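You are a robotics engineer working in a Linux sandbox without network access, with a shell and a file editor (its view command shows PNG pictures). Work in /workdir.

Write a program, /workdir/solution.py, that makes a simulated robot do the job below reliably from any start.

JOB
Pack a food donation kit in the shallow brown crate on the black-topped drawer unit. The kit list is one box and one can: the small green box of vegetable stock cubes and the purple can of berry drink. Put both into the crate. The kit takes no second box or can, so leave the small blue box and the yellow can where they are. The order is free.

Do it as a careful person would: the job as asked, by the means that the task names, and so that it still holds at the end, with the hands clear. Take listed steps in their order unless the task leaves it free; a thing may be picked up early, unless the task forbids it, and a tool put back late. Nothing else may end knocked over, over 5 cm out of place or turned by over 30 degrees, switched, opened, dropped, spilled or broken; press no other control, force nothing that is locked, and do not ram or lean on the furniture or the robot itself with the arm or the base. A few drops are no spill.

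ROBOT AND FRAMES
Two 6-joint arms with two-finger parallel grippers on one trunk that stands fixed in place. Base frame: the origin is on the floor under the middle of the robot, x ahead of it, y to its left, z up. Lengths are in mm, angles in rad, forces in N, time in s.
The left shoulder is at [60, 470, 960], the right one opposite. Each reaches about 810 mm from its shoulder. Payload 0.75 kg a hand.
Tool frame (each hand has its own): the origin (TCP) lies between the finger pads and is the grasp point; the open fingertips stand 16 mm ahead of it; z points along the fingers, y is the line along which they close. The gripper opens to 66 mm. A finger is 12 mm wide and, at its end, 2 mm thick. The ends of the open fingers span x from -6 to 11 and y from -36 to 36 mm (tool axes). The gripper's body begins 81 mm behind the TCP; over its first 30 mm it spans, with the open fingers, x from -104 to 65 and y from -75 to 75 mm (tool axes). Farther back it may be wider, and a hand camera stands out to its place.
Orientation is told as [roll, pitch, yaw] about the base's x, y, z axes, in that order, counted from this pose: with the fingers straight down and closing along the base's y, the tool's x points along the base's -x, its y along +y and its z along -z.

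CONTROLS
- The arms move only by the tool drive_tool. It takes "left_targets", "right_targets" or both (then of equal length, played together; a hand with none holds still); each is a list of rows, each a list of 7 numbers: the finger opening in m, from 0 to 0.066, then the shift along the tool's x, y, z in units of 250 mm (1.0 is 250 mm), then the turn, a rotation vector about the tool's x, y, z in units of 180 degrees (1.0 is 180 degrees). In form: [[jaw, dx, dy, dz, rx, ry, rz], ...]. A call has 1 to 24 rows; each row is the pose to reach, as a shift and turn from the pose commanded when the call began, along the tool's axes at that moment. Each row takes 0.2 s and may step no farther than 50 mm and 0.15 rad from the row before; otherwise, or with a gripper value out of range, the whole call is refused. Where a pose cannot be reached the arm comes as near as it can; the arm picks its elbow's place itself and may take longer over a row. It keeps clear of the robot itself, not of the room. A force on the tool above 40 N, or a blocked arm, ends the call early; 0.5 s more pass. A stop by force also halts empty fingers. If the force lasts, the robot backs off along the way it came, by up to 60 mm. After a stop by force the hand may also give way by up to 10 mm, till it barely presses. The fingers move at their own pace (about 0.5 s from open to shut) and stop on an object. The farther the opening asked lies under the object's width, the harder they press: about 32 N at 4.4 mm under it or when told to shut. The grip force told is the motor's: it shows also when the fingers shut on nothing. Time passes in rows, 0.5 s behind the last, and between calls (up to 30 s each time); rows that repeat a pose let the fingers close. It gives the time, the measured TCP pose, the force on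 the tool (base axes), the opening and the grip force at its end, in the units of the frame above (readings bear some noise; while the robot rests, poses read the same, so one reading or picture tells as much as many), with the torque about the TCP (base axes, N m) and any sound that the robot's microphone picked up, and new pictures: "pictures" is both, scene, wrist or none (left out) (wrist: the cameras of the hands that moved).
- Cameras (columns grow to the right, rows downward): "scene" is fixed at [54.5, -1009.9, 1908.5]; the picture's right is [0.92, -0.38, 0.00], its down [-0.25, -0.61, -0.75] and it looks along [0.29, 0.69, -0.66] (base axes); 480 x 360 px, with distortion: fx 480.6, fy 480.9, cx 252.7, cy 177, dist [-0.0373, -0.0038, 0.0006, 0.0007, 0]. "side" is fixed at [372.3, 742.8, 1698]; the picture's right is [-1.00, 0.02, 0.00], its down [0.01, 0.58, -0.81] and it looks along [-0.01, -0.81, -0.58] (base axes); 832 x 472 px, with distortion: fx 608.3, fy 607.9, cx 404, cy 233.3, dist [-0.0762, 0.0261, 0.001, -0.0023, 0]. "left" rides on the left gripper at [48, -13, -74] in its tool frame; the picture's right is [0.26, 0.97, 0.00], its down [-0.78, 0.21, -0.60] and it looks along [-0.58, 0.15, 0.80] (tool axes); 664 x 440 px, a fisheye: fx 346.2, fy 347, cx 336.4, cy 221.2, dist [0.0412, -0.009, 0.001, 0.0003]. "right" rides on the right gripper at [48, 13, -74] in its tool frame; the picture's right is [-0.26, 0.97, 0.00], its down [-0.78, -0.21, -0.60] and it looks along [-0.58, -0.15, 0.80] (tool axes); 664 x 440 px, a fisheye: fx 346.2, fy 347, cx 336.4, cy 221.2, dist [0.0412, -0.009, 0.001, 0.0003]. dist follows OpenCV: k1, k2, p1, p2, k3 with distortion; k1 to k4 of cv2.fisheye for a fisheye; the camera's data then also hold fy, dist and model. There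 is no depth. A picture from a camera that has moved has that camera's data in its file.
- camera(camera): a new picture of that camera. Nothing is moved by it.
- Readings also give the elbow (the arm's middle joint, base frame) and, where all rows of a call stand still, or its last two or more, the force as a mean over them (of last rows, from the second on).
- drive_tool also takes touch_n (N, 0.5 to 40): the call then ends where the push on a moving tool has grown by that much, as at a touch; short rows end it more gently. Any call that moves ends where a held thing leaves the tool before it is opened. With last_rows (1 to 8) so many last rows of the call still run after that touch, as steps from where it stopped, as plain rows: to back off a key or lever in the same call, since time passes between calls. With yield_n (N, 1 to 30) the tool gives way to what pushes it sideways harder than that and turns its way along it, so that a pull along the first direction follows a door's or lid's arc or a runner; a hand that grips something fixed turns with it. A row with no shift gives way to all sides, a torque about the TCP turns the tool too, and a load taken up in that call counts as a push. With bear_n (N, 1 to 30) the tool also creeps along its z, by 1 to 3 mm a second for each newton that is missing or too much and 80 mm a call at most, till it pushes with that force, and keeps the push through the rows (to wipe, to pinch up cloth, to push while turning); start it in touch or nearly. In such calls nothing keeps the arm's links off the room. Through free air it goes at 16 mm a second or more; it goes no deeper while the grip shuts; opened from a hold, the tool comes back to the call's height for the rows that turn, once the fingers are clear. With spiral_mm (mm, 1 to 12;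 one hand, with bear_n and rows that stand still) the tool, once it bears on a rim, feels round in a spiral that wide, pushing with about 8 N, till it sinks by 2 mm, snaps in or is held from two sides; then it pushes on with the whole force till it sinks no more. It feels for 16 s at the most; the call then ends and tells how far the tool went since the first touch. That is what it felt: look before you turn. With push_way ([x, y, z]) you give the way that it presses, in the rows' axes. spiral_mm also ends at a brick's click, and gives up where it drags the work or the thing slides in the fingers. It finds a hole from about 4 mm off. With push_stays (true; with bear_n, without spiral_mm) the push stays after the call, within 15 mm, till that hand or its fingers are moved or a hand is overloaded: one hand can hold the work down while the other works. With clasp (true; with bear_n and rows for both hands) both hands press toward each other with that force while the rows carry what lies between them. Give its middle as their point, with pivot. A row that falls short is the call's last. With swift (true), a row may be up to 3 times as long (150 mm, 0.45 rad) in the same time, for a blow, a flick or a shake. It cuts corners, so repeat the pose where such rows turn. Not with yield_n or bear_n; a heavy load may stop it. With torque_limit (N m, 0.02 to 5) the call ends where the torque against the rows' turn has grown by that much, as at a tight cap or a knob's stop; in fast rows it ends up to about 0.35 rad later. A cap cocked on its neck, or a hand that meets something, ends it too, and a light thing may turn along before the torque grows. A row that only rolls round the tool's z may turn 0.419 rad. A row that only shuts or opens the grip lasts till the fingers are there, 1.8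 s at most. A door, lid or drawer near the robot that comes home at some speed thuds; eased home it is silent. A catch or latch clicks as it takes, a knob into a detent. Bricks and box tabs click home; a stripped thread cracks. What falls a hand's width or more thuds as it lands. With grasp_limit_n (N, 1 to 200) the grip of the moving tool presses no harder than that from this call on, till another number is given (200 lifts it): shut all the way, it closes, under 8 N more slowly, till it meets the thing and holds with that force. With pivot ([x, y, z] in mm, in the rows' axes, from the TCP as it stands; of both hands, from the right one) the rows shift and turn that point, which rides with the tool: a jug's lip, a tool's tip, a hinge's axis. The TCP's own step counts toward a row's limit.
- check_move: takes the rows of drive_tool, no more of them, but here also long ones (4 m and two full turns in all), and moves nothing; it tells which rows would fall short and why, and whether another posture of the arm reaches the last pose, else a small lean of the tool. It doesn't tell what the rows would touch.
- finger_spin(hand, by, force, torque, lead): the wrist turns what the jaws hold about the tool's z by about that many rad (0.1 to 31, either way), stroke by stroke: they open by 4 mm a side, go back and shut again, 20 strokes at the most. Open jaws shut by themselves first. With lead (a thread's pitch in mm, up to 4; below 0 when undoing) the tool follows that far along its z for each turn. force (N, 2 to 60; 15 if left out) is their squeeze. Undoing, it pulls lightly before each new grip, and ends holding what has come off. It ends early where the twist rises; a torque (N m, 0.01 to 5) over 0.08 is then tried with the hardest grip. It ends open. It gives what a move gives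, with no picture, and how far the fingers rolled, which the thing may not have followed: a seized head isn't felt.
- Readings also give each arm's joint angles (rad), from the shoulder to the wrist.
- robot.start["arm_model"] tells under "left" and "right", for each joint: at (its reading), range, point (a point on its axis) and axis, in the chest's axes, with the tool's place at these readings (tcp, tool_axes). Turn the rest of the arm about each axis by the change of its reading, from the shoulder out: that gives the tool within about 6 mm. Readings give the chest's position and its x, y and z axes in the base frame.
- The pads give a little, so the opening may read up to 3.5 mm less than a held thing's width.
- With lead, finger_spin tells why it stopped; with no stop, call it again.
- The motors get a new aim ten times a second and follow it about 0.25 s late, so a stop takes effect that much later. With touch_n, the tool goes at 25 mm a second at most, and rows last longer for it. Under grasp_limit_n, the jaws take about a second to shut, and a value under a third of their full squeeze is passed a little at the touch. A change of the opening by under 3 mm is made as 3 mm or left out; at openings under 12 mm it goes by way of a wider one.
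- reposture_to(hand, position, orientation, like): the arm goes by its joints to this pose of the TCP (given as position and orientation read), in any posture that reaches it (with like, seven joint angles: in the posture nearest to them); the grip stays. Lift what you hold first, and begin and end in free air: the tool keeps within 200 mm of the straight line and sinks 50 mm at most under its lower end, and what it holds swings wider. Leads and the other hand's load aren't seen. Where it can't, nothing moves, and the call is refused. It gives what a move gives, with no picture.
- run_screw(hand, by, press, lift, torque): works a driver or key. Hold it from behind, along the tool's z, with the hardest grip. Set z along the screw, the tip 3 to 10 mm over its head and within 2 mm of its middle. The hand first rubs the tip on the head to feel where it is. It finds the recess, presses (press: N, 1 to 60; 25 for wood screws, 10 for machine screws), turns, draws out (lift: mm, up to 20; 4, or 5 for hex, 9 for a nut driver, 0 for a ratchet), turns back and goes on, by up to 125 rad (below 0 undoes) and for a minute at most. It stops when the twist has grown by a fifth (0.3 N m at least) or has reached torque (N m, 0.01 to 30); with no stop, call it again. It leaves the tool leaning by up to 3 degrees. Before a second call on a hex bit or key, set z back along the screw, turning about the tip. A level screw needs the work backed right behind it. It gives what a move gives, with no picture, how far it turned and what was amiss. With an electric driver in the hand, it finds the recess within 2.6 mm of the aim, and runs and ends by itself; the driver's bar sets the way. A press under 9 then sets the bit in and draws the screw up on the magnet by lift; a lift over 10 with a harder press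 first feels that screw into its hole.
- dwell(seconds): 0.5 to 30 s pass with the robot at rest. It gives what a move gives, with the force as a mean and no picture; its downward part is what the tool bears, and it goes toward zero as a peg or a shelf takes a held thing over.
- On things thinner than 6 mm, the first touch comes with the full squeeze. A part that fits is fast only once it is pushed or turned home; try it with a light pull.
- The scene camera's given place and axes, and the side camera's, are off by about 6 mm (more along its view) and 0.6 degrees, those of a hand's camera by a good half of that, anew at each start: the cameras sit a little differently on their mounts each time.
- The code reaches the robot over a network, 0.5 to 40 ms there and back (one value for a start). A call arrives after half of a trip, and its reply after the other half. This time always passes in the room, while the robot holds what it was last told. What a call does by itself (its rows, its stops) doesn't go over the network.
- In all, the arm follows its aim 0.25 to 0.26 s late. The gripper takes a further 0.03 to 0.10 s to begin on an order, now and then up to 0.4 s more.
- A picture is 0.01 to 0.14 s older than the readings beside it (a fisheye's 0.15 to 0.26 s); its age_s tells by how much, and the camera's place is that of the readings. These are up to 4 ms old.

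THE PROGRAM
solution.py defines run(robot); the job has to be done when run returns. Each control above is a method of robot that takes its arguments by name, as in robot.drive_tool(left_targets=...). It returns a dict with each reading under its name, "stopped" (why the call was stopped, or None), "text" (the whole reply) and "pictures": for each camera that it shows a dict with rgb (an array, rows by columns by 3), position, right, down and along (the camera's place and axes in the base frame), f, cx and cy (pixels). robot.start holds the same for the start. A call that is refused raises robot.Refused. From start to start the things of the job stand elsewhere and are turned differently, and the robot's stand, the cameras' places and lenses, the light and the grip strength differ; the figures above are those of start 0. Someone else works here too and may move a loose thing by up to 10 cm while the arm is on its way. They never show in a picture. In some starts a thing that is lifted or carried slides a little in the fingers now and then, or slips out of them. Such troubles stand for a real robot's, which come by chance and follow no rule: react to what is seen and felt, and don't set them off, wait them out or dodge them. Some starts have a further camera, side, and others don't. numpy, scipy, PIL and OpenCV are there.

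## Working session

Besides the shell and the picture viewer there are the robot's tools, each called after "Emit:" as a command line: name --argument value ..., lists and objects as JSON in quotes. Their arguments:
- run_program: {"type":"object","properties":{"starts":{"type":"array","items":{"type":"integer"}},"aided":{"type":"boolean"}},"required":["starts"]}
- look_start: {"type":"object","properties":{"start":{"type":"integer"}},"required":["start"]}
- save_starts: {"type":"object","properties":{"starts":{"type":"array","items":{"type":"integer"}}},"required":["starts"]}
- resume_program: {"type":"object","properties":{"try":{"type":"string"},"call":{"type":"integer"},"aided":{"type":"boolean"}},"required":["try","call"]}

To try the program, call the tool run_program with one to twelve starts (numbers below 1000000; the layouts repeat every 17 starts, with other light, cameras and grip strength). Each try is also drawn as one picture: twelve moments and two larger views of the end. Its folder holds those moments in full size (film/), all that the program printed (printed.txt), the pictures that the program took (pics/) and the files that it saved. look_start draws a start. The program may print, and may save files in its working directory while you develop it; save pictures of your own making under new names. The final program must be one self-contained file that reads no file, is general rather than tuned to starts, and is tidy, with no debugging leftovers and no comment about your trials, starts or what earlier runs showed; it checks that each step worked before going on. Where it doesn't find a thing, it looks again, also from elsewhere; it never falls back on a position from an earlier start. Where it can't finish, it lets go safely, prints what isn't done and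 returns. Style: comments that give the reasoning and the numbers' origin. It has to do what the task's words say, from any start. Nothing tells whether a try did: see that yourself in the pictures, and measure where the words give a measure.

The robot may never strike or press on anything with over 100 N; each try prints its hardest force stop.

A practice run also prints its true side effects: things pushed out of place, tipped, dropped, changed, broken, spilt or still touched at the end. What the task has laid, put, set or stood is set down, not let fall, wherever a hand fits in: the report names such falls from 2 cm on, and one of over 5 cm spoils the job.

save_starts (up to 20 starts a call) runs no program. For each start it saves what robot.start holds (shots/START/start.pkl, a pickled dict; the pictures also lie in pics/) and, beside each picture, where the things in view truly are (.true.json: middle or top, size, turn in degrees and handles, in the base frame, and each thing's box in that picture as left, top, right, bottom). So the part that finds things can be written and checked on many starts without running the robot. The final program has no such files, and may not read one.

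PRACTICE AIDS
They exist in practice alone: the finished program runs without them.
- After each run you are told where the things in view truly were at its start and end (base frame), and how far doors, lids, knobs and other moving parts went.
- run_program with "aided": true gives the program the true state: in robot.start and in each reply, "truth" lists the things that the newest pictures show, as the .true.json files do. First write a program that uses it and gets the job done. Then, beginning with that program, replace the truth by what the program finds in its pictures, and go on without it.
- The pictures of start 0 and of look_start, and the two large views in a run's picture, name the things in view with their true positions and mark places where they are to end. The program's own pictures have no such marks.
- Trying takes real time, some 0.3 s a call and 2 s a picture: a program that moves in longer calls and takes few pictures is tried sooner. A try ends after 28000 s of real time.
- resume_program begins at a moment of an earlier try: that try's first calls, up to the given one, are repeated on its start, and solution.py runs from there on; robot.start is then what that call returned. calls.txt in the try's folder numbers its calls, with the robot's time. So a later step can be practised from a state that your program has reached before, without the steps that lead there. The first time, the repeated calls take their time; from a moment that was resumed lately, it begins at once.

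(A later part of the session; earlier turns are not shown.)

```bash
cd /workdir && cut -c1-230 runs/008_start7/trace.txt | head -90
```

```text
    LOOK c:446,401,86(1.1/0.0/1.2/1.1) p:394,26,-11(0.2/0.0/0.5/0.3) g:388,176,148(0.9/0.0/0.1/0.9) y:489,31,6(0.3/0.0/0.0/0.3) b:619,133,60(0.7/0.0/0.0/0.8) [1.1 0.7 0.5] [-0.   2.1 -2.5] [-0.3  2.4  0.1]
  1 t=  5.5 find/travel            n=21 d=[ -82.2 -231.7   19.6] -> [ 337.2  104.7 1142.1] -52 14.5 F=[-9.7 14.3 -9.5] w=65.9 g=0.1  
    LOOK c:447,404,86(0.2/0.9/0.9) p:395,34,-5(0.6/0.2/0.3) g:386,178,148(0.5/0.9/0.9) y:492,38,6(0.7/0.5/0.4) b:618,132,59(0.8/0.7/0.8) [-0.3 -1.1 -2.2] [ 1.4  2.2 -3. ] [-0.3  2.3 -0.1]
    GRASP purple -4 [395.2  33.8 982. ] [-52.5  35. ] 66.0
  6 t=  9.1 take/open/grip         n= 3 d=[0. 0. 0.] -> [ 335.7  101.7 1145.6] -53 14.6 F=[-5.2  5.6 -1.1] w=65.9 g=0.1  
  7 t= 10.6 take/travel            n= 5 d=[ 8.9  5.5 35.4] -> [ 344.6   99.3 1096.5] -53 33.3 F=[  9.9 -14.7   6.1] w=65.9 g=0.1  
    LOOK c:446,405,86(0.0/0.9) p:395,37,-0(0.8/0.2) g:385,180,149(0.0/0.9) y:491,40,4(0.8/0.5) b:618,134,58(0.9/0.7) [ 1.7 -0.5  0.2] [ 1.   2.2 -3.3] [-0.2  2.3 -0.1]
 11 t= 13.0 take                   n= 3 d=[-1.7  0.2 52.4] -> [ 363.6   78.8 1067.9] -52 37.1 F=[-1.2  0.2  6.2] w=65.9 g=0.0  
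 12 t= 13.7 take/settle            n= 1 d=[ 7.2 -1.1 14.9] -> [ 366.    75.9 1051.6] -53 35.4 F=[-0.9  1.9  3.6] w=65.9 g=0.0  
    LOOK c:446,405,86(0.0/0.8) p:395,39,3(0.9/0.3) g:384,181,149(0.0/0.9) y:491,41,4(0.7/0.5) b:618,135,58(0.9/0.7) [3.7 0.3 0.2] [ 1.   1.5 -3.5] [-0.2  2.3 -0.1]
 16 t= 16.3 take                   n= 4 d=[-36.9   1.3  31.9] -> [ 393.8   38.8 1043.6] -52 34.3 F=[-9.3 13.7 -5.8] w=65.9 g=0.2  
 17 t= 18.4 take                   n= 8 d=[35.5 -2.1 50. ] -> [396.1  36.5 987.6] -52 35.2 F=[-0.4 -1.1  6.6] w=65.9 g=0.0  
 18 t= 19.1 take/settle            n= 1 d=[5.5 0.2 2.7] -> [394.2  39.  978.6] -52 35.0 F=[ 1.8 -3.6  5.4] w=65.9 g=0.1  
 19 t= 20.2 take/grip              n= 3 d=[0. 0. 0.] -> [394.2  39.  978.4] -53 35.0 F=[ 0.2 -0.7  4.1] w=65.0 g=23.9  
 20 t= 22.3 carry                  n= 7 d=[-59.3   4.7 -80.4] -> [ 395.9   36.6 1047. ] -52 31.6 F=[  1.1  -3.7 -12.6] w=65.0 g=24.2  
 21 t= 23.9 carry/settle           n= 2 d=[-14.6   1.4 -28.1] -> [ 392.7   40.1 1089.6] -53 36.0 F=[ 4.4 -3.9  2.8] w=0.0 g=17.0 STOP stopped in row 2 (left hand): the held thing left the tool; the commanded pose is now the measur
 22 t= 25.4 back_off/open/grip     n= 3 d=[0. 0. 0.] -> [ 392.7   40.1 1089.7] -53 36.0 F=[-2.   4.7 -3. ] w=55.7 g=0.0  
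 23 t= 29.5 find/travel            n=17 d=[ 220.3  207.5 -236.6] -> [ 377.8  418.7 1151.1] -10 4.6 F=[-1.3 -1.4 -6.3] w=55.7 g=0.1  
    LOOK c:445,406,86(0.8/1.1/1.0) p:456,107,57!1(0.6/0.0/0.1) g:387,181,149(0.8/1.0/1.1) y:491,43,4(0.5/0.6/0.4) b:618,134,60(0.0/0.8/0.8) [4.7 0.6 1.1] [ 1.3  1.7 -3.1] [-0.2  2.4 -0.2]
 28 t= 34.2 find/travel            n=12 d=[ -78.  -251.1    7.2] -> [ 395.3  161.6 1153.6] -42 10.6 F=[-14.1  14.4 -14.6] w=55.7 g=0.0  
    LOOK c:445,405,86(0.4/1.0/0.9) p:456,112,49!1(0.7/0.1/0.1) g:387,180,149(0.2/1.1/1.1) y:491,42,1(0.6/0.5/0.4) b:618,135,60(0.6/0.8/0.8) [4.2 1.9 1.5] [ 1.2  1.5 -2.6] [-0.2  2.4 -0.3]
    GRASP purple 255 [456.4 112.4 940. ] [-130.6   35. ] 66.0
 33 t= 37.9 take/open/grip         n= 3 d=[0. 0. 0.] -> [ 396.3  161.5 1153.7] -43 10.7 F=[-13.4  13.7 -14.7] w=65.7 g=0.2  
 34 t= 43.3 take/travel            n=24 d=[-38.2  52.3 125.3] -> [ 485.7  148.4 1038.6] -126 64.3 F=[-26.5   6.6  -3.6] w=65.7 g=0.1  
 35 t= 45.0 take/travel            n= 6 d=[24.7  0.4  6. ] -> [493.1 152.7 993.2] -131 57.0 F=[ 3.7  0.3 -6. ] w=65.7 g=0.1  
    LOOK c:444,404,86(0.0/0.8) p:454,110,50!1(0.1/0.0) g:386,181,150(0.0/1.1) y:492,41,6(1.0/0.5) b:618,134,60(0.0/0.7) [-3.3 -2.8  0.9] [ 1.7 -3.7 -4.3] [-0.2  2.4 -0.4]
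 39 t= 48.0 take                   n= 6 d=[-6.4  2.8 12. ] -> [480.3 139.9 999.3] -130 34.7 F=[ 29.9 -14.6   4.7] w=65.7 g=0.1  
    LOOK c:443,403,86(0.0/0.8) p:456,112,49!1(0.5/0.1) g:386,180,149(0.6/1.1) y:491,41,6(0.8/0.5) b:618,135,60(0.1/0.7) [-2.1 -3.9 -0.3] [ 1.1 -2.  -2.4] [-0.1  2.4 -0.6]
 43 t= 51.8 take                   n= 9 d=[-3.3 -2.6 70.9] -> [455.9 112.5 938.6] -131 34.0 F=[ 26.  -14.1   0.2] w=65.7 g=0.2  
 44 t= 53.1 take/grip              n= 3 d=[0. 0. 0.] -> [455.5 112.4 938.5] -131 34.2 F=[ 24.2 -14.1   0.1] w=64.8 g=23.9  
 45 t= 55.1 carry                  n= 7 d=[-53.3   3.6 -84. ] -> [ 453.2  113.  1054. ] -131 53.4 F=[-26.7  12.4 -10.5] w=64.8 g=24.0  
 46 t= 55.9 carry/settle           n= 1 d=[12.9  0.9  9. ] -> [ 454.2  112.6 1041.4] -131 54.5 F=[-18.9   8.3  -4.4] w=65.1 g=24.2  
 47 t= 61.2 carry                  n=24 d=[ 109.1  -74.5 -127.5] -> [ 513.7  277.8 1012.5] -50 33.5 F=[18.5 -6.6  0.3] w=65.0 g=24.0  
 48 t= 63.7 carry                  n=10 d=[ 34.7  64.3 -34.8] -> [ 532.7  356.1 1022.9] -13 34.9 F=[12.6 -3.8 -2.5] w=65.0 g=24.3  
    LOOK c:433,453,89(0.1/0.9/0.9) p:533,356,-13!1(-0.0/0.0/0.1) g:385,181,151(0.0/1.1/1.1) y:490,43,5(0.0/0.5/0.4) b:617,135,60(0.6/0.8/0.8) [7.2 0.  1.9] [ 1.3  2.6 -4.6] [-0.1  2.4 -0.5]
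 53 t= 66.2 carry                  n= 2 d=[-10.8   0.6 -16.8] -> [ 527.6  364.8 1028.3] -11 29.4 F=[  2.8  -0.3 -12.2] w=65.0 g=24.2  
 54 t= 66.9 carry/settle           n= 1 d=[-4.6 -2.2 -6.7] -> [ 527.8  363.4 1034.4] -11 30.1 F=[  4.4  -0.8 -10.5] w=65.0 g=24.1  
 55 t= 68.2 carry                  n= 4 d=[ 3.1 47.5 13.4] -> [ 545.8  404.1 1030.3] -7 35.7 F=[18.1 -4.3 -1.5] w=65.0 g=24.3  
    LOOK c:434,453,89(0.1/1.0/0.9) p:546,404,-7!1(-0.0/0.2/0.2) g:386,182,152(0.0/1.1/1.1) y:491,43,4(0.0/0.5/0.4) b:618,134,60(0.4/0.8/0.8) [ 8.3  0.6 -1. ] [ 0.5  2.9 -4.8] [-0.1  2.4 -0.5]
    SPOT purple [544.5 408.6 944. ] [-7.2 35. ]
 60 t= 71.6 set_down               n= 7 d=[45.2 -1.1 58.6] -> [544.8 410.3 980. ] -7 37.4 F=[ 0.2 -1.   3.4] w=65.0 g=24.3  
 61 t= 72.5 set_down               n= 2 d=[ 3.9 -0.4  4.6] -> [544.9 410.5 972.6] -7 37.4 F=[ 1.  -1.9  4.5] w=65.0 g=24.1  
 62 t= 73.4 set_down               n= 2 d=[ 3.9 -0.4  4.6] -> [546.  410.2 966.5] -7 37.5 F=[0.1 0.  4.1] w=65.0 g=24.5  
 63 t= 74.3 set_down               n= 2 d=[ 3.9 -0.4  4.6] -> [545.8 410.7 959.9] -7 37.4 F=[-0.3  0.8  4.3] w=65.0 g=23.9  
 64 t= 75.2 set_down               n= 2 d=[ 3.9 -0.4  4.6] -> [545.9 411.  954.1] -7 37.4 F=[-1.1 -1.5  3.9] w=65.0 g=23.1  
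 65 t= 76.1 set_down               n= 2 d=[ 3.9 -0.4  4.6] -> [547.  410.8 953. ] -7 38.0 F=[2.2 0.5 7. ] w=65.0 g=23.8  
 66 t= 77.0 set_down               n= 2 d=[ 3.9 -0.4  4.5] -> [547.3 411.1 950.6] -7 38.6 F=[ 2.9  0.2 10.7] w=65.0 g=23.4  
 67 t= 77.9 set_down               n= 2 d=[ 4.  -0.4  4.5] -> [549.5 410.3 950.6] -7 39.3 F=[-1.5  1.2 14. ] w=65.0 g=24.0  
 68 t= 79.1 set_down/open/grip     n= 3 d=[0. 0. 0.] -> [549.  410.6 941.8] -7 38.3 F=[-0.4 -0.4  4.2] w=65.9 g=0.0  
 69 t= 81.2 set_down               n= 8 d=[-51.1   4.3 -57.2] -> [546.8 410.6 995.4] -7 32.3 F=[ 2.  -0.6 -9.8] w=65.9 g=0.1  
 70 t= 82.1 find/travel/settle     n= 2 d=[-22.9   2.3 -32.7] -> [ 547.4  410.9 1036.1] -7 32.3 F=[ 2.4 -1.  -8.2] w=65.9 g=0.0  
 71 t= 84.2 find/travel            n= 8 d=[ -20.4    1.5 -127.1] -> [ 482.7  418.3 1173.8] -7 7.3 F=[-18.5   3.7 -14.8] w=65.9 g=0.1  
    LOOK c:435,452,88(0.4/1.0/1.0) p:538,408,-9!1(0.6/0.4/0.5) g:387,182,152(0.0/1.1/1.1) y:491,43,4(0.5/0.5/0.4) b:619,135,60(0.6/0.8/0.8) [ 0.3 -4.1  2.7] [ 0.9  2.  -2.4] [-0.1  2.4 -0.5]
 76 t= 88.5 find/travel            n=11 d=[ 104.2 -217.6   -7.3] -> [ 346.4  216.9 1143.9] -41 3.5 F=[ 5.3 -3.6  0.6] w=65.9 g=0.1  
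    LOOK c:434,443,88(0.5/0.9/0.9) p:535,412,-7!1(0.5/0.4/0.5) g:386,182,149(0.7/1.1/1.1) y:490,43,2(0.7/0.5/0.4) b:618,136,60(0.9/0.8/0.8) [ 4.8  3.2 -0.9] [ 1.4  1.9 -2.4] [-0.2  2.5 -0.5]
    GRASP green -69 [385.6 181.7 939.4] [-30.6  15. ] 56.0
 81 t= 91.9 take/open/grip         n= 3 d=[0. 0. 0.] -> [ 347.4  225.5 1147.6] -41 3.7 F=[ 5.6 -4.1  1.5] w=56.0 g=0.0  
 82 t= 93.5 take/travel            n= 5 d=[-18.3 -13.6  88.4] -> [ 358.5  197.7 1059.4] -31 14.6 F=[ 12.7 -10.3   5.3] w=56.0 g=0.1  
    LOOK c:434,445,88(0.2/0.7) p:535,413,-4!1(0.5/0.4) g:386,182,150(0.8/1.1) y:490,43,1(0.7/0.5) b:618,136,59(0.9/0.8) [4.  4.7 0.4] [ 1.3  2.1 -3.1] [-0.2  2.5 -0.7]
 86 t= 96.1 take                   n= 4 d=[ 3.2 -3.4 67.8] -> [ 372.2  190.6 1008.3] -30 16.7 F=[-0.9 -1.3  6. ] w=56.0 g=0.1  
 87 t= 96.8 take/settle            n= 1 d=[ 3.2 -1.1 15.8] -> [374.5 190.2 992.1] -30 15.3 F=[-1.1  2.1  3.3] w=56.0 g=0.1  
    LOOK c:434,447,88(0.2/0.7) p:535,413,-4!1(0.1/0.4) g:386,183,150(0.8/1.0) y:490,43,1(0.8/0.5) b:618,136,60(0.8/0.8) [4.8 4.3 1.3] [ 1.3  1.7 -3.1] [-0.2  2.5 -0.8]
 91 t=100.2 take                   n= 7 d=[ 1.9 -2.3 52.5] -> [382.5 180.9 939.5] -30 14.8 F=[-2.1  2.   5.5] w=56.0 g=0.0  
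 92 t=102.7 take/grip              n= 3 d=[0. 0. 0.] -> [383.4 180.  939.1] -30 15.0 F=[-2.6  3.1  6.3] w=28.1 g=10.1  
 93 t=104.7 carry                  n= 7 d=[-28.6   3.1 -95.8] -> [ 384.4  179.9 1015. ] -30 12.6 F=[ 1.8 -2.1 -9.1] w=28.1 g=9.9  
 94 t=105.4 carry/settle           n= 1 d=[ -5.    0.7 -23.9] -> [ 383.1  180.8 1040.9] -30 14.7 F=[ 1.3 -1.6 -7.4] w=28.1 g=9.9  
 95 t=109.9 carry                  n=20 d=[108.6 211.  -28.4] -> [ 402.3  418.7 1049.4] -9 15.4 F=[ 7.2 -2.1 -4.8] w=28.1 g=10.5  
    LOOK c:434,453,88(0.3/0.9/0.9) p:532,410,-3!1(0.0/0.4/0.5) g:402,420,-9(3.2/0.8/0.7) y:490,44,0(0.0/0.5/0.4) b:618,136,60(0.0/0.8/0.8) [5.9 1.1 0.6] [ 2.2  1.2 -3.2] [-0.2  2.5 -0.8]
    SPOT green [401.  418.1 945. ] [-8.7 15. ]
100 t=113.6 set_down               n= 8 d=[26.6  0.3 87. ] -> [402.  416.  969.1] -9 16.8 F=[0.7 1.  6.3] w=28.1 g=10.5  
101 t=114.5 set_down               n= 2 d=[ 1.8 -0.3  5.7] -> [402.  416.  963.4] -9 16.9 F=[0.5 1.8 6.4] w=28.1 g=9.7  
102 t=115.4 set_down               n= 2 d=[ 1.9 -0.3  5.7] -> [402.1 416.  957.8] -9 16.8 F=[-1.1 -1.1  6.5] w=28.1 g=10.0  
103 t=116.3 set_down               n= 2 d=[ 1.8 -0.3  5.7] -> [402.7 416.1 952.4] -9 16.9 F=[0.1 0.9 6.6] w=28.1 g=10.8  
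104 t=117.2 set_down               n= 2 d=[ 1.9 -0.3  5.7] -> [402.3 416.1 946.2] -9 17.0 F=[-0.6 -1.6  6.7] w=28.1 g=10.3  
105 t=118.2 set_down               n= 2 d=[ 1.9 -0.3  5.7] -> [403.2 416.1 944.4] -9 17.5 F=[-2.3  0.2 12.8] w=28.1 g=10.2  
106 t=119.1 set_down               n= 2 d=[ 1.9 -0.3  5.7] -> [404.1 416.2 942.5] -9 18.0 F=[-3.2  1.6 18. ] w=28.4 g=10.6  
107 t=120.0 set_down               n= 2 d=[ 2.  -0.3  5.7] -> [405.3 416.  937. ] -9 18.1 F=[-1.6  0.7 18. ] w=28.4 g=10.9  
108 t=120.9 set_down               n= 2 d=[ 2.  -0.3  5.7] -> [406.6 415.9 931.3] -9 18.4 F=[-2.2  1.1 18.5] w=28.6 g=11.4  
109 t=121.8 set_down               n= 2 d=[ 2.  -0.3  5.6] -> [407.1 415.7 927.1] -8 18.8 F=[-1.6 -0.6 20.4] w=28.4 g=10.7  
110 t=123.1 set_down/open/grip     n= 3 d=[0. 0. 0.] -> [408.4 418.4 927.4] -8 19.0 F=[ 0.7  2.3 22.1] w=55.3 g=0.1  
111 t=125.6 set_down               n=10 d=[-31.2   2.7 -86.8] -> [402.9 414.4 991.9] -9 10.8 F=[ 2.8  0.  -9.9] w=56.3 g=0.1  
112 t=126.6 find/travel/settle     n= 2 d=[ -8.3   1.9 -39.1] -> [ 404.6  414.2 1030.6] -9 10.8 F=[ 2.4  1.  -8. ] w=56.3 g=0.0  
113 t=128.7 find/travel            n= 8 d=[  30.4    5.6 -133.5] -> [ 347.3  424.6 1158.1] -9 5.2 F=[ 3.7 -1.4 -6.5] w=56.3 g=0.1  
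    LOOK c:428,445,89(0.8/0.9/0.9) p:529,408,-4!1(0.3/0.5/0.6) g:402,403,-7(0.8/0.2/0.6) y:490,46,0(0.1/0.5/0.4) b:617,138,60(0.0/0.8/0.8) [ 2.7  0.4 -3.7] [ 1.6  2.4 -3.4] [-0.2  2.5 -0.8]
```

```bash
cd /workdir && cut -c1-200 runs/008_start5/trace.txt | head -50; for s in 1 2 3 4 6 8; do echo == $s; grep -E "SPOT|set_down" runs/008_start$s/trace.txt | cut -c1-150; done
```

```text
    LOOK c:577,16,45(1.3/0.2/0.2/0.7) p:348,-225,4(0.1/0.3/0.0/0.1) g:302,-86,159(0.8/0.6/0.0/0.4) y:516,-405,6(0.7/0.2/0.0/0.8) b:591,-330,143(0.6/0.8/0.0/0.6) [-0.6 -0.1 -0.3] [-0.2 -1.9 -0.3] [ 0.6
  1 t=  3.2 find/travel            n= 9 d=[15.6 12.5 10.5] -> [ 306.8 -262.5 1151.7] 40 3.9 F=[13.7  9.4 11.9] w=65.9 g=0.1  
    LOOK c:577,17,45(0.7/1.3/0.7) p:347,-227,5(0.3/0.2/0.1) g:301,-85,159(0.3/0.8/0.4) y:517,-405,5(0.5/0.7/0.8) b:591,-329,142(0.0/0.5/0.6) [ 3.3 -5.5 -3.9] [ 3.4  1.  -4.3] [ 4.4 -1.1 -1.2]
    GRASP purple 0 [ 347.1 -226.7  983.2] [40.3 45. ] 66.0
  6 t=  6.5 take/open/grip         n= 3 d=[0. 0. 0.] -> [ 303.6 -266.5 1151.7] 41 1.7 F=[10.9  7.5 10.3] w=65.9 g=0.1  
  7 t=  9.7 take/travel            n=13 d=[51.8 -4.8 52.9] -> [ 262.5 -299.4 1095.7] 40 45.8 F=[9.8 3.6 8.3] w=65.9 g=0.0  
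    LOOK c:578,17,45(0.5/1.3) p:348,-227,9(0.9/0.2) g:301,-84,158(0.7/0.8) y:517,-405,-1(0.6/0.7) b:591,-329,142(0.7/0.6) [ 4.8 -5.5 -5.1] [ 1.7  1.  -7.2] [ 4.5 -1.1 -1.2]
 11 t= 12.4 take                   n= 4 d=[ 0.9 -5.  74.9] -> [ 298.6 -267.3 1048.4] 40 45.8 F=[ 0.9 -2.5  7.4] w=65.9 g=0.0  
    LOOK c:578,17,45(0.3/1.3) p:349,-228,3(0.8/0.2) g:302,-84,159(0.7/0.8) y:517,-406,-4(0.9/0.7) b:592,-330,142(0.6/0.6) [ 3.7 -4.9 -5.3] [ 1.1  0.7 -7.7] [ 4.5 -1.1 -1.2]
 15 t= 15.2 take                   n= 5 d=[-42.6   1.   45.7] -> [ 345.5 -231.  1041.9] 40 44.4 F=[-11.1  -7.4  -4.1] w=65.9 g=0.1  
 16 t= 17.4 take                   n= 8 d=[38.3 -5.8 44.3] -> [ 354.9 -224.2  992.4] 40 45.9 F=[ 1.2 -0.6  8.6] w=65.9 g=0.0  
 17 t= 18.1 take/settle            n= 1 d=[12.  -0.5  1. ] -> [ 349.6 -227.9  981.8] 40 45.0 F=[3.8 0.5 8.8] w=65.9 g=0.0  
 18 t= 19.5 take/grip              n= 3 d=[0. 0. 0.] -> [ 349.  -227.8  980.9] 40 44.9 F=[ 2.5 -1.2  2.6] w=64.8 g=22.5  
 19 t= 21.5 carry                  n= 7 d=[-70.8  10.7 -69.8] -> [ 347.5 -226.1 1058.7] 40 41.9 F=[  3.    2.7 -13.9] w=64.8 g=23.2  
 20 t= 22.3 carry/settle           n= 1 d=[-15.5   0.2 -16.6] -> [ 350.3 -228.4 1080.5] 40 44.7 F=[  1.3   2.5 -14.2] w=64.8 g=22.5  
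 21 t= 27.6 carry                  n=24 d=[-210.7  -44.   195.9] -> [ 606.6  -99.5 1107.2] 35 48.2 F=[-28.2 -18.2 -17.6] w=65.1 g=22.6  
 22 t= 28.6 carry                  n= 2 d=[-3.8 -4.5 33.4] -> [ 631.7  -87.5 1095.1] 33 54.5 F=[2.2 2.9 3.1] w=64.8 g=23.0  
    LOOK c:578,16,45(0.0/1.2/0.7) p:632,-88,33(2.6/0.2/0.2) g:302,-85,159(0.0/0.8/0.4) y:518,-406,-3(0.0/0.1/0.9) b:592,-331,143(0.0/0.6/0.3) [ 3.2 -5.7 -5.7] [ 1.2  0.7 -7.6] [ 4.5 -1.1 -1.2]
    SPOT purple [631.6 -87.5 987. ] [33.8 45. ]
 27 t= 32.3 set_down               n= 8 d=[ 77.2 -10.1  53.4] -> [ 635.1  -87.7 1004.5] 33 45.5 F=[-0.7 -0.8  0.8] w=64.8 g=22.7  
 28 t= 33.2 set_down               n= 2 d=[ 4.3 -0.7  4.1] -> [636.  -87.3 994.2] 33 45.5 F=[23.6 15.2  8.1] w=64.8 g=22.8  
 29 t= 34.2 set_down               n= 2 d=[ 4.3 -0.7  4.1] -> [637.5 -86.7 993.6] 33 46.1 F=[28.1 18.7 12.7] w=64.8 g=23.3  
 30 t= 35.1 set_down               n= 2 d=[ 4.3 -0.7  4.1] -> [637.4 -87.  993.4] 33 46.8 F=[27.6 19.5 12.4] w=64.8 g=23.2  
 31 t= 36.1 set_down               n= 2 d=[ 4.4 -0.7  4. ] -> [637.9 -87.5 991.7] 33 47.2 F=[24.2 16.4 14.6] w=64.8 g=22.9  
 32 t= 37.2 set_down/open/grip     n= 3 d=[0. 0. 0.] -> [635.7 -87.9 988.4] 34 46.4 F=[2.4 1.  2.8] w=65.9 g=0.1  
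 33 t= 39.3 set_down               n= 8 d=[-55.2   7.6 -48.7] -> [ 636.6  -87.2 1044.4] 34 48.5 F=[-23.1 -14.8 -10.9] w=65.9 g=0.0  
 34 t= 40.5 find/travel/settle     n= 2 d=[-30.5   4.6 -26.5] -> [ 639.4  -84.8 1064.9] 34 52.3 F=[-5.  -2.9  0. ] w=65.9 g=0.0 STOP stopped in row 2 (right hand): the force on the tool passed its lim
 35 t= 41.7 back_off/open/grip     n= 3 d=[0. 0. 0.] -> [ 639.4  -84.8 1064.5] 34 52.1 F=[-5.3 -4.2  0.6] w=65.9 g=0.0  
 36 t= 42.4 back_off               n= 1 d=[-8.4  1.3 -6.4] -> [ 640.8  -84.2 1061.2] 34 52.6 F=[17.3 10.8  7.8] w=65.9 g=0.1  
 37 t= 43.2 find/travel/settle     n= 1 d=[-16.2   2.5 -12.1] -> [ 642.5  -83.2 1064.5] 34 54.0 F=[21.7 13.4  3.4] w=65.9 g=0.1  
 38 t= 43.9 find/travel/settle     n= 1 d=[-12.5   2.1 -11.3] -> [ 641.1  -84.7 1081.8] 34 55.9 F=[11.8  7.3 -0.9] w=65.9 g=0.0  
 39 t= 46.3 find/travel            n= 9 d=[  56.5   -4.8 -134.8] -> [ 522.1 -162.9 1119.1] 33 31.4 F=[23.4 13.8  9.5] w=65.9 g=0.0  
    LOOK c:578,16,45(0.6/1.2/0.7) p:636,-86,33(0.8/0.4/0.3) g:302,-85,159(0.0/0.8/0.4) y:516,-408,-3(0.0/0.5/0.4) b:592,-332,142(0.4/0.1/0.6) [ 3.  -6.6 -4. ] [ 3.   0.5 -6.5] [ 4.4 -1.1 -1.2]
 44 t= 50.8 find/travel            n=12 d=[ 171.   145.  -134.2] -> [ 265.1 -136.5 1153.7] 58 4.8 F=[ -0.7  -2.5 -10.5] w=65.9 g=0.0  
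    LOOK c:577,16,45(0.7/1.2/0.7) p:636,-87,33(0.2/0.4/0.3) g:301,-86,158(0.8/0.8/0.4) y:517,-406,-4(0.2/0.7/0.8) b:591,-331,143(0.7/0.5/0.6) [ 3.7 -7.7 -3.9] [ 2.9  0.8 -4.3] [ 4.5 -1.1 -1.2]
    GRASP green 14 [301.4 -85.8 940. ] [-21.7  30. ] 56.0
 49 t= 54.1 take/open/grip         n= 3 d=[0. 0. 0.] -> [ 265.1 -137.5 1155. ] 56 4.6 F=[4.9 5.9 1.1] w=55.9 g=0.1  
 50 t= 59.1 take/travel            n=22 d=[-39.9  47.3 111.2] -> [ 243.3  -67.1 1060.5] -21 30.4 F=[ -3.6 -19.7  -8.7] w=55.9 g=0.1  
    LOOK c:578,16,45(0.7/1.2) p:636,-86,35(0.4/0.4) g:301,-86,159(0.6/0.8) y:517,-407,-4(0.0/0.7) b:591,-331,142(0.4/0.5) [-9.1 -2.5 -4.4] [-0.3 -3.4 -5.2] [ 4.4 -1.1 -1.8]
 54 t= 62.0 take                   n= 5 d=[22.3 -8.9 79.9] -> [274.1 -72.8 993.4] -21 30.2 F=[0.7 3.5 6.6] w=55.9 g=0.0  
    LOOK c:577,17,45(0.3/1.2) p:636,-86,34(0.2/0.3) g:301,-87,159(0.6/0.4) y:517,-407,-4(0.4/0.7) b:591,-331,142(0.3/0.5) [-8.9 -2.2 -3.1] [-0.3 -3.4 -5.8] [ 4.2 -1.1 -2.4]
 58 t= 65.5 take                   n= 8 d=[-3.8 -2.9 59.5] -> [301.7 -84.9 939.1] -21 29.6 F=[0.6 4.4 6.8] w=55.9 g=0.1  
 59 t= 67.8 take/grip              n= 3 d=[0. 0. 0.] -> [302.3 -86.  937.5] -21 30.1 F=[ 2.2 13.3 13. ] w=28.1 g=11.1  
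 60 t= 69.9 carry                  n= 7 d=[-44.8   4.4 -89.3] -> [ 302.3  -86.4 1014.2] -21 30.1 F=[  0.8  -0.5 -10.5] w=28.1 g=10.8  
 61 t= 70.8 carry/settle           n= 1 d=[-10.4   0.6 -20.9] -> [ 302.   -86.1 1037.3] -21 29.9 F=[ 1.7  0.5 -8.5] w=28.1 g=11.3  
 62 t= 75.3 carry                  n=20 d=[-153.3  163.4   72.3] -> [ 526.4  -12.8 1071.2] 44 41.3 F=[-23.3 -21.  -10.6] w=28.1 g=11.4  
    LOOK c:577,16,45(0.3/1.1/0.6) p:636,-87,34(0.9/0.3/0.3) g:527,-12,44(1.2/0.5/0.6) y:517,-408,-4(0.0/0.2/0.0) b:591,-331,143(0.0/0.3/0.4) [ 3.7 -4.7 -2.2] [ 3.1  0.6 -6.2] [ 4.2 -1.1 -2.4]
    SPOT green [527.7 -10.  947.9] [44.5 35. ]
 67 t= 77.6 set_down/settle        n= 1 d=[-9.1  2.9  7.2] -> [ 527.1  -10.1 1063.4] 43 37.7 F=[-25.2 -24.8 -13. ] w=28.1 g=11.0  
 68 t= 79.9 set_down               n= 9 d=[ 62.2 -10.7  79.8] -> [529.9  -7.2 951.3] 44 34.3 F=[16.  15.2  3.6] w=28.1 g=11.0  
== 1
    SPOT purple [ 600.  -153.9  987. ] [30.3 35. ]
 27 t= 34.2 set_down               n= 8 d=[57.4  1.  67.5] -> [ 603.4 -155.   987.4] 30 33.7 F=[22.6 12.1  2.4] w=64.8 g=29.2  
 28 t= 35.2 set_down               n= 2 d=[ 3.3 -0.2  5. ] -> [ 603.5 -155.1  987.5] 30 34.0 F=[20.5 11.2  4.3] w=64.8 g=29.1  
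 29 t= 36.2 set_down               n= 2 d=[ 3.3 -0.3  5. ] -> [ 603.4 -154.7  987.3] 30 34.8 F=[18.1  9.3  7.6] w=64.8 g=28.3  
 30 t= 37.2 set_down               n= 2 d=[ 3.4 -0.2  4.9] -> [ 603.4 -154.3  987.2] 30 35.5 F=[15.   8.2  9.1] w=64.8 g=29.4  
 31 t= 38.3 set_down/open/grip     n= 3 d=[0. 0. 0.] -> [ 602.4 -154.2  984.6] 30 35.2 F=[11.7  8.4  4.6] w=66.0 g=0.1  
 32 t= 40.4 set_down               n= 8 d=[-44.8   3.  -63. ] -> [ 601.1 -155.3 1068.6] 30 35.4 F=[-21.7 -12.3  -9.5] w=66.0 g=0.0  
    SPOT green [499.9 -91.6 945. ] [40.7 15. ]
 63 t= 73.9 set_down               n= 9 d=[39.2 -1.7 99.4] -> [502.9 -91.6 963.8] 40 15.6 F=[-7.9 -6.1 -1.5] w=27.9 g=9.9  
 64 t= 74.8 set_down               n= 2 d=[ 1.5 -0.2  5.8] -> [502.6 -92.  956.5] 40 15.3 F=[4.7 2.8 4.4] w=27.9 g=9.7  
 65 t= 75.8 set_down               n= 2 d=[ 1.5 -0.2  5.8] -> [502.4 -90.6 952.3] 40 15.5 F=[1.9 2.  4. ] w=27.9 g=9.9  
 66 t= 76.7 set_down               n= 2 d=[ 1.5 -0.2  5.8] -> [502.2 -90.7 946.3] 40 15.5 F=[2.2 1.9 4.8] w=27.9 g=10.5  
 67 t= 77.8 set_down               n= 2 d=[ 1.5 -0.2  5.8] -> [502.8 -90.5 943.3] 40 15.9 F=[11.6  9.7 13.8] w=28.2 g=10.6  
 68 t= 78.7 set_down               n= 2 d=[ 1.6 -0.2  5.8] -> [502.9 -90.4 943. ] 40 16.6 F=[10.5  9.  16.3] w=28.2 g=9.9  
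 69 t= 79.6 set_down               n= 2 d=[ 1.6 -0.2  5.8] -> [503.6 -90.  940.7] 40 17.1 F=[ 8.9  7.3 17.7] w=28.2 g=10.2  
 70 t= 80.6 set_down               n= 2 d=[ 1.7 -0.1  5.7] -> [504.2 -89.4 938.5] 40 17.3 F=[ 6.2  4.7 16.8] w=28.2 g=10.7  
 71 t= 81.9 set_down/open/grip     n= 3 d=[0. 0. 0.] -> [503.5 -90.6 929. ] 40 16.4 F=[ 6.5  5.2 12.7] w=56.1 g=0.0  
 72 t= 84.5 set_down               n=10 d=[-25.8   3.  -87.3] -> [ 503.4  -90.8 1009.2] 41 15.8 F=[-20.1 -16.6  -8. ] w=56.1 g=0.1  
== 2
    SPOT purple [ 672.9 -160.   987. ] [26.8 45. ]
 27 t= 30.8 set_down               n=10 d=[91.  -3.5 62.1] -> [ 676.7 -160.7 1005.9] 26 45.8 F=[1.9 0.1 1.9] w=64.8 g=27.5  
 28 t= 31.7 set_down               n= 2 d=[4.2 0.  4.3] -> [ 676.4 -160.6 1000.5] 26 45.5 F=[4.8 2.8 4.7] w=64.8 g=27.2  
 29 t= 32.7 set_down               n= 2 d=[4.2 0.  4.3] -> [ 676.  -160.8  992.5] 26 45.3 F=[7.4 2.6 4.5] w=64.8 g=27.3  
 30 t= 33.6 set_down               n= 2 d=[4.2 0.  4.3] -> [ 676.8 -162.   988.2] 26 45.4 F=[6.5 2.6 2.8] w=64.8 g=26.9  
 31 t= 34.5 set_down               n= 2 d=[4.2 0.2 4.3] -> [ 678.9 -160.8  987.2] 27 46.4 F=[13.6  6.3  8.1] w=64.8 g=27.3  
 32 t= 35.4 set_down               n= 2 d=[4.3 0.1 4.2] -> [ 679.9 -160.6  986.9] 27 47.0 F=[18.  10.  13.3] w=64.8 g=26.7  
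 33 t= 36.3 set_down               n= 2 d=[4.3 0.1 4.2] -> [ 679.9 -160.6  986.9] 27 47.5 F=[17.7  9.7 14.3] w=64.8 g=27.1  
 34 t= 38.3 set_down/open/grip     n= 3 d=[0. 0. 0.] -> [ 679.4 -160.8  986.4] 27 47.2 F=[-19.3  -8.6  -6.3] w=65.9 g=0.1  
 35 t= 40.4 set_down               n= 8 d=[-55.1  -1.2 -52. ] -> [ 679.1 -160.1 1043. ] 26 48.1 F=[-23.6 -11.7  -9.5] w=65.9 g=0.2  
    SPOT green [552.8 -79.  945. ] [38.4 25. ]
 68 t= 72.1 set_down               n= 9 d=[56.6  4.1 91.5] -> [554.9 -76.2 961.5] 38 25.8 F=[-6.8 -5.8  0.6] w=28.1 g=9.9  
 69 t= 73.0 set_down               n= 2 d=[2.5 0.1 5.4] -> [556.3 -74.7 958.3] 38 26.1 F=[4.6 2.1 5.8] w=28.1 g=10.6  
 70 t= 73.9 set_down               n= 2 d=[2.5 0.1 5.4] -> [554.9 -74.2 949.1] 38 25.8 F=[6.8 5.9 5.6] w=28.1 g=10.2  
 71 t= 74.8 set_down               n= 2 d=[2.5 0.  5.5] -> [555.2 -73.9 945.8] 38 26.0 F=[4.3 4.4 7. ] w=28.1 g=10.3  
 72 t= 75.8 set_down               n= 2 d=[2.5 0.  5.4] -> [556.3 -74.  944.2] 38 26.3 F=[1.  0.4 7.2] w=28.1 g=10.4  
 73 t= 76.7 set_down               n= 2 d=[2.6 0.1 5.4] -> [557.7 -72.6 941.5] 38 27.0 F=[13.2 10.2 14.9] w=28.1 g=10.4  
 74 t= 77.6 set_down               n= 2 d=[2.6 0.1 5.4] -> [558.1 -72.3 937.8] 38 27.1 F=[15.9 13.2 14.8] w=28.4 g=11.1  
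 75 t= 78.5 set_down               n= 2 d=[2.6 0.  5.4] -> [558.1 -72.5 935.9] 38 27.9 F=[ 5.4  4.8 12.7] w=28.1 g=10.5  
 76 t= 80.7 set_down/open/grip     n= 3 d=[0. 0. 0.] -> [558.1 -72.4 936.2] 38 27.9 F=[5.  5.9 2.9] w=56.2 g=0.0  
 77 t= 83.0 set_down               n= 9 d=[-37.9  -0.8 -74.8] -> [556.5 -74.7 997. ] 38 26.6 F=[-20.4 -15.6  -8.4] w=56.2 g=0.0  
== 3
    SPOT purple [ 665.9 -136.9  987. ] [28.8 50. ]
 45 t= 50.4 set_down               n= 9 d=[89.1  8.7 56.6] -> [ 669.2 -137.  1004.8] 29 50.6 F=[-20.  -10.9  -7.7] w=64.5 g=33.1  
 46 t= 51.3 set_down               n= 2 d=[4.4 0.5 4. ] -> [ 669.6 -137.  1001. ] 29 50.6 F=[4.1 2.3 3.9] w=64.5 g=33.1  
 47 t= 52.3 set_down               n= 2 d=[4.4 0.5 4. ] -> [ 669.8 -137.   994. ] 29 50.5 F=[4.  3.7 3.4] w=64.5 g=33.1  
 48 t= 53.2 set_down               n= 2 d=[4.4 0.5 4. ] -> [ 670.4 -136.7  989.9] 29 50.6 F=[3.9 2.4 4.6] w=64.5 g=32.9  
 49 t= 54.1 set_down               n= 2 d=[4.4 0.5 4. ] -> [ 670.3 -137.2  983.5] 28 50.7 F=[4.9 3.2 3.5] w=64.5 g=32.8  
 50 t= 55.1 set_down               n= 2 d=[4.4 0.5 4. ] -> [ 671.8 -136.4  982. ] 28 51.7 F=[12.7  8.2  7.2] w=64.5 g=33.2  
 51 t= 56.1 set_down               n= 2 d=[4.5 0.5 4. ] -> [ 672.5 -135.9  981.6] 29 52.2 F=[15.1  8.1 11.5] w=64.5 g=33.3  
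 52 t= 57.0 set_down               n= 2 d=[4.5 0.5 3.9] -> [ 673.1 -135.5  981.5] 29 52.8 F=[15.9  9.9 13.2] w=64.5 g=32.8  
 53 t= 58.2 set_down/open/grip     n= 3 d=[0. 0. 0.] -> [ 671.9 -136.   974.1] 29 52.0 F=[-0.6 -0.2  4.1] w=66.0 g=0.0  
 54 t= 60.5 set_down               n= 9 d=[-67.1  -7.9 -56.5] -> [ 674.3 -135.7 1039. ] 28 51.8 F=[-15.6  -7.8  -8.7] w=66.0 g=0.0  
    SPOT green [586.  -30.3 947.9] [39.9 40. ]
 85 t= 94.1 set_down/settle        n= 1 d=[-1.1 -8.   1.5] -> [ 584.7  -29.7 1074.5] 42 51.0 F=[-15.1 -12.6  -5.4] w=28.2 g=9.7  
 86 t= 96.7 set_down               n=10 d=[84.4  6.4 74.2] -> [589.6 -31.3 962.2] 40 40.2 F=[-25.9 -20.9  -6.2] w=28.2 g=9.8  
 87 t= 97.6 set_down               n= 2 d=[3.6 0.5 4.8] -> [590.1 -30.8 960.5] 40 40.6 F=[5.3 4.3 6. ] w=28.2 g=9.7  
 88 t= 98.5 set_down               n= 2 d=[3.7 0.5 4.7] -> [588.8 -30.4 953.8] 40 40.3 F=[6.7 5.5 5.2] w=28.2 g=9.5  
 89 t= 99.6 set_down               n= 2 d=[3.6 0.4 4.8] -> [589.1 -30.2 949.3] 40 40.5 F=[4.4 4.6 5. ] w=28.2 g=10.3  
 90 t=100.5 set_down               n= 2 d=[3.7 0.4 4.7] -> [589.2 -29.5 946.4] 40 40.9 F=[4.6 4.3 7.9] w=28.2 g=9.9  
 91 t=101.5 set_down               n= 2 d=[3.7 0.4 4.7] -> [590.2 -29.1 944.3] 40 41.3 F=[1.6 1.3 7.7] w=28.4 g=9.6  
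 92 t=102.4 set_down               n= 2 d=[3.7 0.4 4.7] -> [590.4 -28.7 941.7] 40 41.7 F=[ 7.7  5.8 11.5] w=28.4 g=9.9  
 93 t=103.3 set_down               n= 2 d=[3.7 0.4 4.7] -> [591.2 -27.5 941.7] 40 42.3 F=[ 4.5  3.1 12.7] w=28.2 g=9.9  
 94 t=104.7 set_down/open/grip     n= 3 d=[0. 0. 0.] -> [590.4 -28.1 934.4] 40 41.7 F=[ 5.1  5.5 11. ] w=56.1 g=0.0  
 95 t=107.0 set_down               n= 9 d=[-56.5  -6.2 -67.7] -> [592.2 -27.4 977.4] 40 41.9 F=[-0.4 -0.5 -8.9] w=56.1 g=0.0  
== 4
    SPOT purple [619.5 -90.5 987. ] [34.1 40. ]
 28 t= 34.0 set_down               n= 7 d=[65.2 -6.9 53. ] -> [ 621.6  -90.8 1006.5] 34 40.8 F=[2.4 0.8 2.8] w=64.2 g=32.8  
 29 t= 35.0 set_down               n= 2 d=[ 4.  -0.4  4.4] -> [621.4 -91.1 995.3] 34 40.3 F=[7.2 4.3 1.9] w=64.2 g=32.7  
 30 t= 35.9 set_down               n= 2 d=[ 4.  -0.4  4.4] -> [621.6 -90.8 990.1] 34 40.3 F=[6.5 3.  2.4] w=64.2 g=32.6  
 31 t= 36.9 set_down               n= 2 d=[ 4.  -0.4  4.4] -> [623.3 -90.2 986.9] 34 40.9 F=[18.9 12.5  9.2] w=64.2 g=32.9  
 32 t= 37.8 set_down               n= 2 d=[ 4.1 -0.4  4.4] -> [623.6 -90.4 986.8] 34 41.5 F=[16.5 11.  11.7] w=64.2 g=32.9  
 33 t= 38.8 set_down               n= 2 d=[ 4.1 -0.4  4.4] -> [623.8 -90.4 986.8] 34 42.1 F=[15.9  9.4 12.8] w=64.2 g=32.8  
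 34 t= 39.9 set_down/open/grip     n= 3 d=[0. 0. 0.] -> [622.7 -91.  982.3] 34 41.3 F=[-8.5 -6.8  0.4] w=66.0 g=0.1  
 35 t= 42.1 set_down               n= 8 d=[-55.2   5.8 -57.7] -> [ 624.5  -89.  1041.5] 34 44.1 F=[-9.8 -6.8 -7.8] w=66.0 g=0.0  
    SPOT green [500.9  -9.2 945. ] [46.3 25. ]
 67 t= 76.2 set_down/settle        n= 1 d=[ 0.5  7.2 -0.2] -> [ 502.3   -8.8 1065.8] 44 33.5 F=[3.4 3.8 4.4] w=28.1 g=9.8  
 68 t= 78.5 set_down               n= 9 d=[63.4 -6.9 85.9] -> [500.   -7.1 962.7] 46 25.5 F=[-0.4 -0.2  4.6] w=28.1 g=9.9  
 69 t= 79.5 set_down               n= 2 d=[ 2.8 -0.4  5.3] -> [499.5  -7.5 953. ] 46 25.3 F=[4.3 5.1 5.2] w=28.1 g=10.1  
 70 t= 80.4 set_down               n= 2 d=[ 2.8 -0.4  5.3] -> [499.5  -7.7 947.1] 46 25.3 F=[5.6 5.1 5. ] w=28.1 g=9.6  
 71 t= 81.3 set_down               n= 2 d=[ 2.8 -0.4  5.3] -> [500.3  -7.9 945.2] 46 25.3 F=[2.  2.1 5.4] w=28.1 g=10.2  
 72 t= 82.3 set_down               n= 2 d=[ 2.8 -0.4  5.3] -> [501.9  -6.3 942.7] 46 25.9 F=[12.  11.3 13.3] w=28.1 g=10.5  
 73 t= 83.2 set_down               n= 2 d=[ 2.8 -0.4  5.3] -> [502.4  -5.8 942.5] 46 26.3 F=[10.6 11.5 14.5] w=28.1 g=10.5  
 74 t= 84.6 set_down/open/grip     n= 3 d=[0. 0. 0.] -> [500.5  -7.7 934.2] 46 25.5 F=[3.6 3.6 6.8] w=56.2 g=0.0  
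 75 t= 87.0 set_down               n= 9 d=[-42.3   5.9 -74.6] -> [ 502.4   -4.9 1002. ] 46 27.5 F=[-6.3 -5.4 -4.8] w=56.2 g=0.0  
== 6
    SPOT purple [ 662.7 -234.9  987. ] [21.3 35. ]
 27 t= 31.3 set_down               n= 8 d=[60.7 -4.5 65.4] -> [ 667.6 -232.5 1004.9] 21 35.7 F=[-5.6 -3.8 -1. ] w=64.9 g=32.9  
 28 t= 32.2 set_down               n= 2 d=[ 3.5 -0.3  4.9] -> [ 667.4 -232.7  996.3] 21 35.3 F=[10.6  3.2  3.2] w=64.9 g=33.1  
 29 t= 33.1 set_down               n= 2 d=[ 3.5 -0.3  4.9] -> [ 667.3 -233.2  989.8] 21 35.3 F=[9.2 4.4 3.4] w=64.9 g=33.0  
 30 t= 34.0 set_down               n= 2 d=[ 3.5 -0.3  4.9] -> [ 668.8 -232.9  986.3] 21 35.9 F=[21.2  8.8 11.8] w=64.9 g=32.8  
 31 t= 34.9 set_down               n= 2 d=[ 3.5 -0.3  4.8] -> [ 669.2 -232.9  986.2] 21 36.7 F=[21.5  8.4 13.1] w=64.9 g=33.3  
 32 t= 35.9 set_down               n= 2 d=[ 3.6 -0.4  4.8] -> [ 669.1 -232.9  986.1] 21 37.2 F=[19.9  7.  14.6] w=64.9 g=33.5  
 33 t= 37.0 set_down/open/grip     n= 3 d=[0. 0. 0.] -> [ 667.4 -233.5  980.6] 21 36.5 F=[-0.8 -0.4  3.3] w=66.0 g=0.1  
 34 t= 39.3 set_down               n= 9 d=[-50.1   4.  -64.2] -> [ 667.6 -233.9 1057.7] 21 37.3 F=[-31.4 -11.9 -11.7] w=66.0 g=0.1  
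    SPOT green [555.8 -67.  945. ] [39.1 35. ]
 65 t= 73.2 set_down               n= 9 d=[63.5 -2.8 86.5] -> [557.3 -67.5 966.4] 39 35.5 F=[5.  2.4 6.1] w=28.3 g=9.3  
 66 t= 74.1 set_down               n= 2 d=[ 3.5 -0.3  4.9] -> [557.1 -67.  959.6] 39 35.3 F=[5.7 2.8 6.1] w=28.3 g=9.7  
 67 t= 75.0 set_down               n= 2 d=[ 3.4 -0.3  4.9] -> [556.6 -65.8 954. ] 39 35.4 F=[4.1 2.5 6.1] w=28.3 g=9.9  
 68 t= 75.9 set_down               n= 2 d=[ 3.4 -0.4  4.9] -> [556.3 -66.  947.2] 39 35.4 F=[3.9 2.2 5.6] w=28.3 g=9.6  
 69 t= 76.8 set_down               n= 2 d=[ 3.4 -0.3  4.9] -> [557.1 -65.3 942.3] 39 35.5 F=[5.3 4.3 6.6] w=28.3 g=9.9  
 70 t= 77.7 set_down               n= 2 d=[ 3.5 -0.3  4.9] -> [558.8 -63.8 942. ] 39 36.2 F=[ 8.7  7.2 11.2] w=28.3 g=9.9  
 71 t= 78.7 set_down               n= 2 d=[ 3.5 -0.4  4.8] -> [559.9 -62.9 941.4] 39 37.0 F=[11.8 10.  15.2] w=28.3 g=10.4  
 72 t= 79.6 set_down               n= 2 d=[ 3.6 -0.4  4.8] -> [560.8 -62.1 939.2] 39 37.5 F=[11.6  8.8 15.9] w=28.5 g=10.6  
 73 t= 80.9 set_down/open/grip     n= 3 d=[0. 0. 0.] -> [559.5 -63.7 929.4] 39 36.6 F=[ 5.   2.3 10.2] w=55.4 g=0.0  
 74 t= 83.4 set_down               n=10 d=[-55.1   5.9 -71.6] -> [ 559.7  -64.3 1008.9] 39 33.5 F=[-23.7 -19.   -8.8] w=55.5 g=0.1  
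== 8
    SPOT purple [ 683.8 -165.4  987. ] [26. 50.]
 28 t= 34.5 set_down/settle        n= 1 d=[ 1.3  7.8 -0.7] -> [ 687.  -166.6 1078.9] 25 53.1 F=[12.8  5.7  5.2] w=64.8 g=21.8  
 29 t= 36.4 set_down               n= 7 d=[64.2 -5.3 44.3] -> [ 683.7 -164.5 1004.8] 26 50.5 F=[10.   4.   3.1] w=64.8 g=22.2  
 30 t= 37.3 set_down               n= 2 d=[ 4.6 -0.6  3.8] -> [ 684.  -164.1  999.9] 26 50.7 F=[8.2 3.1 4. ] w=64.8 g=21.6  
 31 t= 38.3 set_down               n= 2 d=[ 4.6 -0.6  3.8] -> [ 684.2 -164.7  995.6] 26 50.6 F=[-9.1 -5.5 -2.4] w=64.8 g=22.4  
 32 t= 39.2 set_down               n= 2 d=[ 4.6 -0.6  3.8] -> [ 683.9 -164.7  992. ] 26 50.5 F=[5.6 2.6 4. ] w=64.8 g=22.6  
 33 t= 40.1 set_down               n= 2 d=[ 4.6 -0.5  3.8] -> [ 685.5 -163.9  987.7] 26 51.3 F=[8.3 4.6 5.8] w=64.8 g=21.9  
 34 t= 41.1 set_down               n= 2 d=[ 4.7 -0.6  3.7] -> [ 687.1 -164.   986.9] 26 52.1 F=[4.8 0.8 3.9] w=64.7 g=21.4  
 35 t= 42.0 set_down               n= 2 d=[ 4.7 -0.6  3.6] -> [ 687.5 -164.   986.5] 26 52.4 F=[15.6  5.1 10. ] w=64.7 g=22.2  
 36 t= 43.1 set_down/open/grip     n= 3 d=[0. 0. 0.] -> [ 686.5 -164.3  982.1] 26 51.9 F=[5.1 1.1 4.7] w=65.9 g=0.1  
 37 t= 45.3 set_down               n= 8 d=[-63.4   7.6 -48. ] -> [ 683.9 -162.5 1054.5] 27 50.3 F=[-30.  -13.1  -8.5] w=65.9 g=0.2  
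    SPOT green [586.1 -65.7 945. ] [37.5 35. ]
 88 t=108.3 set_down               n= 9 d=[63.7  3.4 74.9] -> [587.5 -65.3 963.2] 38 35.7 F=[-11.4  -7.   -1. ] w=28.1 g=10.9  
 89 t=109.3 set_down               n= 2 d=[ 3.4 -0.6  4.9] -> [588.  -65.4 959.5] 38 35.7 F=[4.9 4.2 5.5] w=28.1 g=10.6  
 90 t=110.2 set_down               n= 2 d=[ 3.4 -0.6  4.9] -> [589.3 -65.1 953.1] 38 35.7 F=[5.6 3.9 6.1] w=28.1 g=11.0  
 91 t=111.2 set_down               n= 2 d=[ 3.4 -0.6  4.9] -> [589.5 -65.  947. ] 38 35.6 F=[2.9 2.9 5.2] w=28.1 g=10.4  
 92 t=112.1 set_down               n= 2 d=[ 3.4 -0.6  4.9] -> [590.8 -64.3 943.3] 37 36.3 F=[18.3 13.  11.8] w=28.1 g=10.6  
 93 t=113.0 set_down               n= 2 d=[ 3.5 -0.6  4.9] -> [590.9 -64.4 943.1] 37 37.0 F=[18.1 12.7 14.3] w=28.1 g=10.6  
 94 t=114.0 set_down               n= 2 d=[ 3.5 -0.6  4.8] -> [591.2 -64.3 942.8] 38 37.4 F=[15.2 11.  15.1] w=28.1 g=10.5  
 95 t=115.3 set_down/open/grip     n= 3 d=[0. 0. 0.] -> [589.2 -65.  935.7] 37 36.4 F=[-1.1 -0.4  6.3] w=56.1 g=0.2  
 96 t=117.6 set_down               n= 9 d=[-50.7   8.1 -67. ] -> [ 589.5  -64.2 1008.3] 38 36.7 F=[-25.7 -18.8  -9.3] w=56.1 g=0.0  
```

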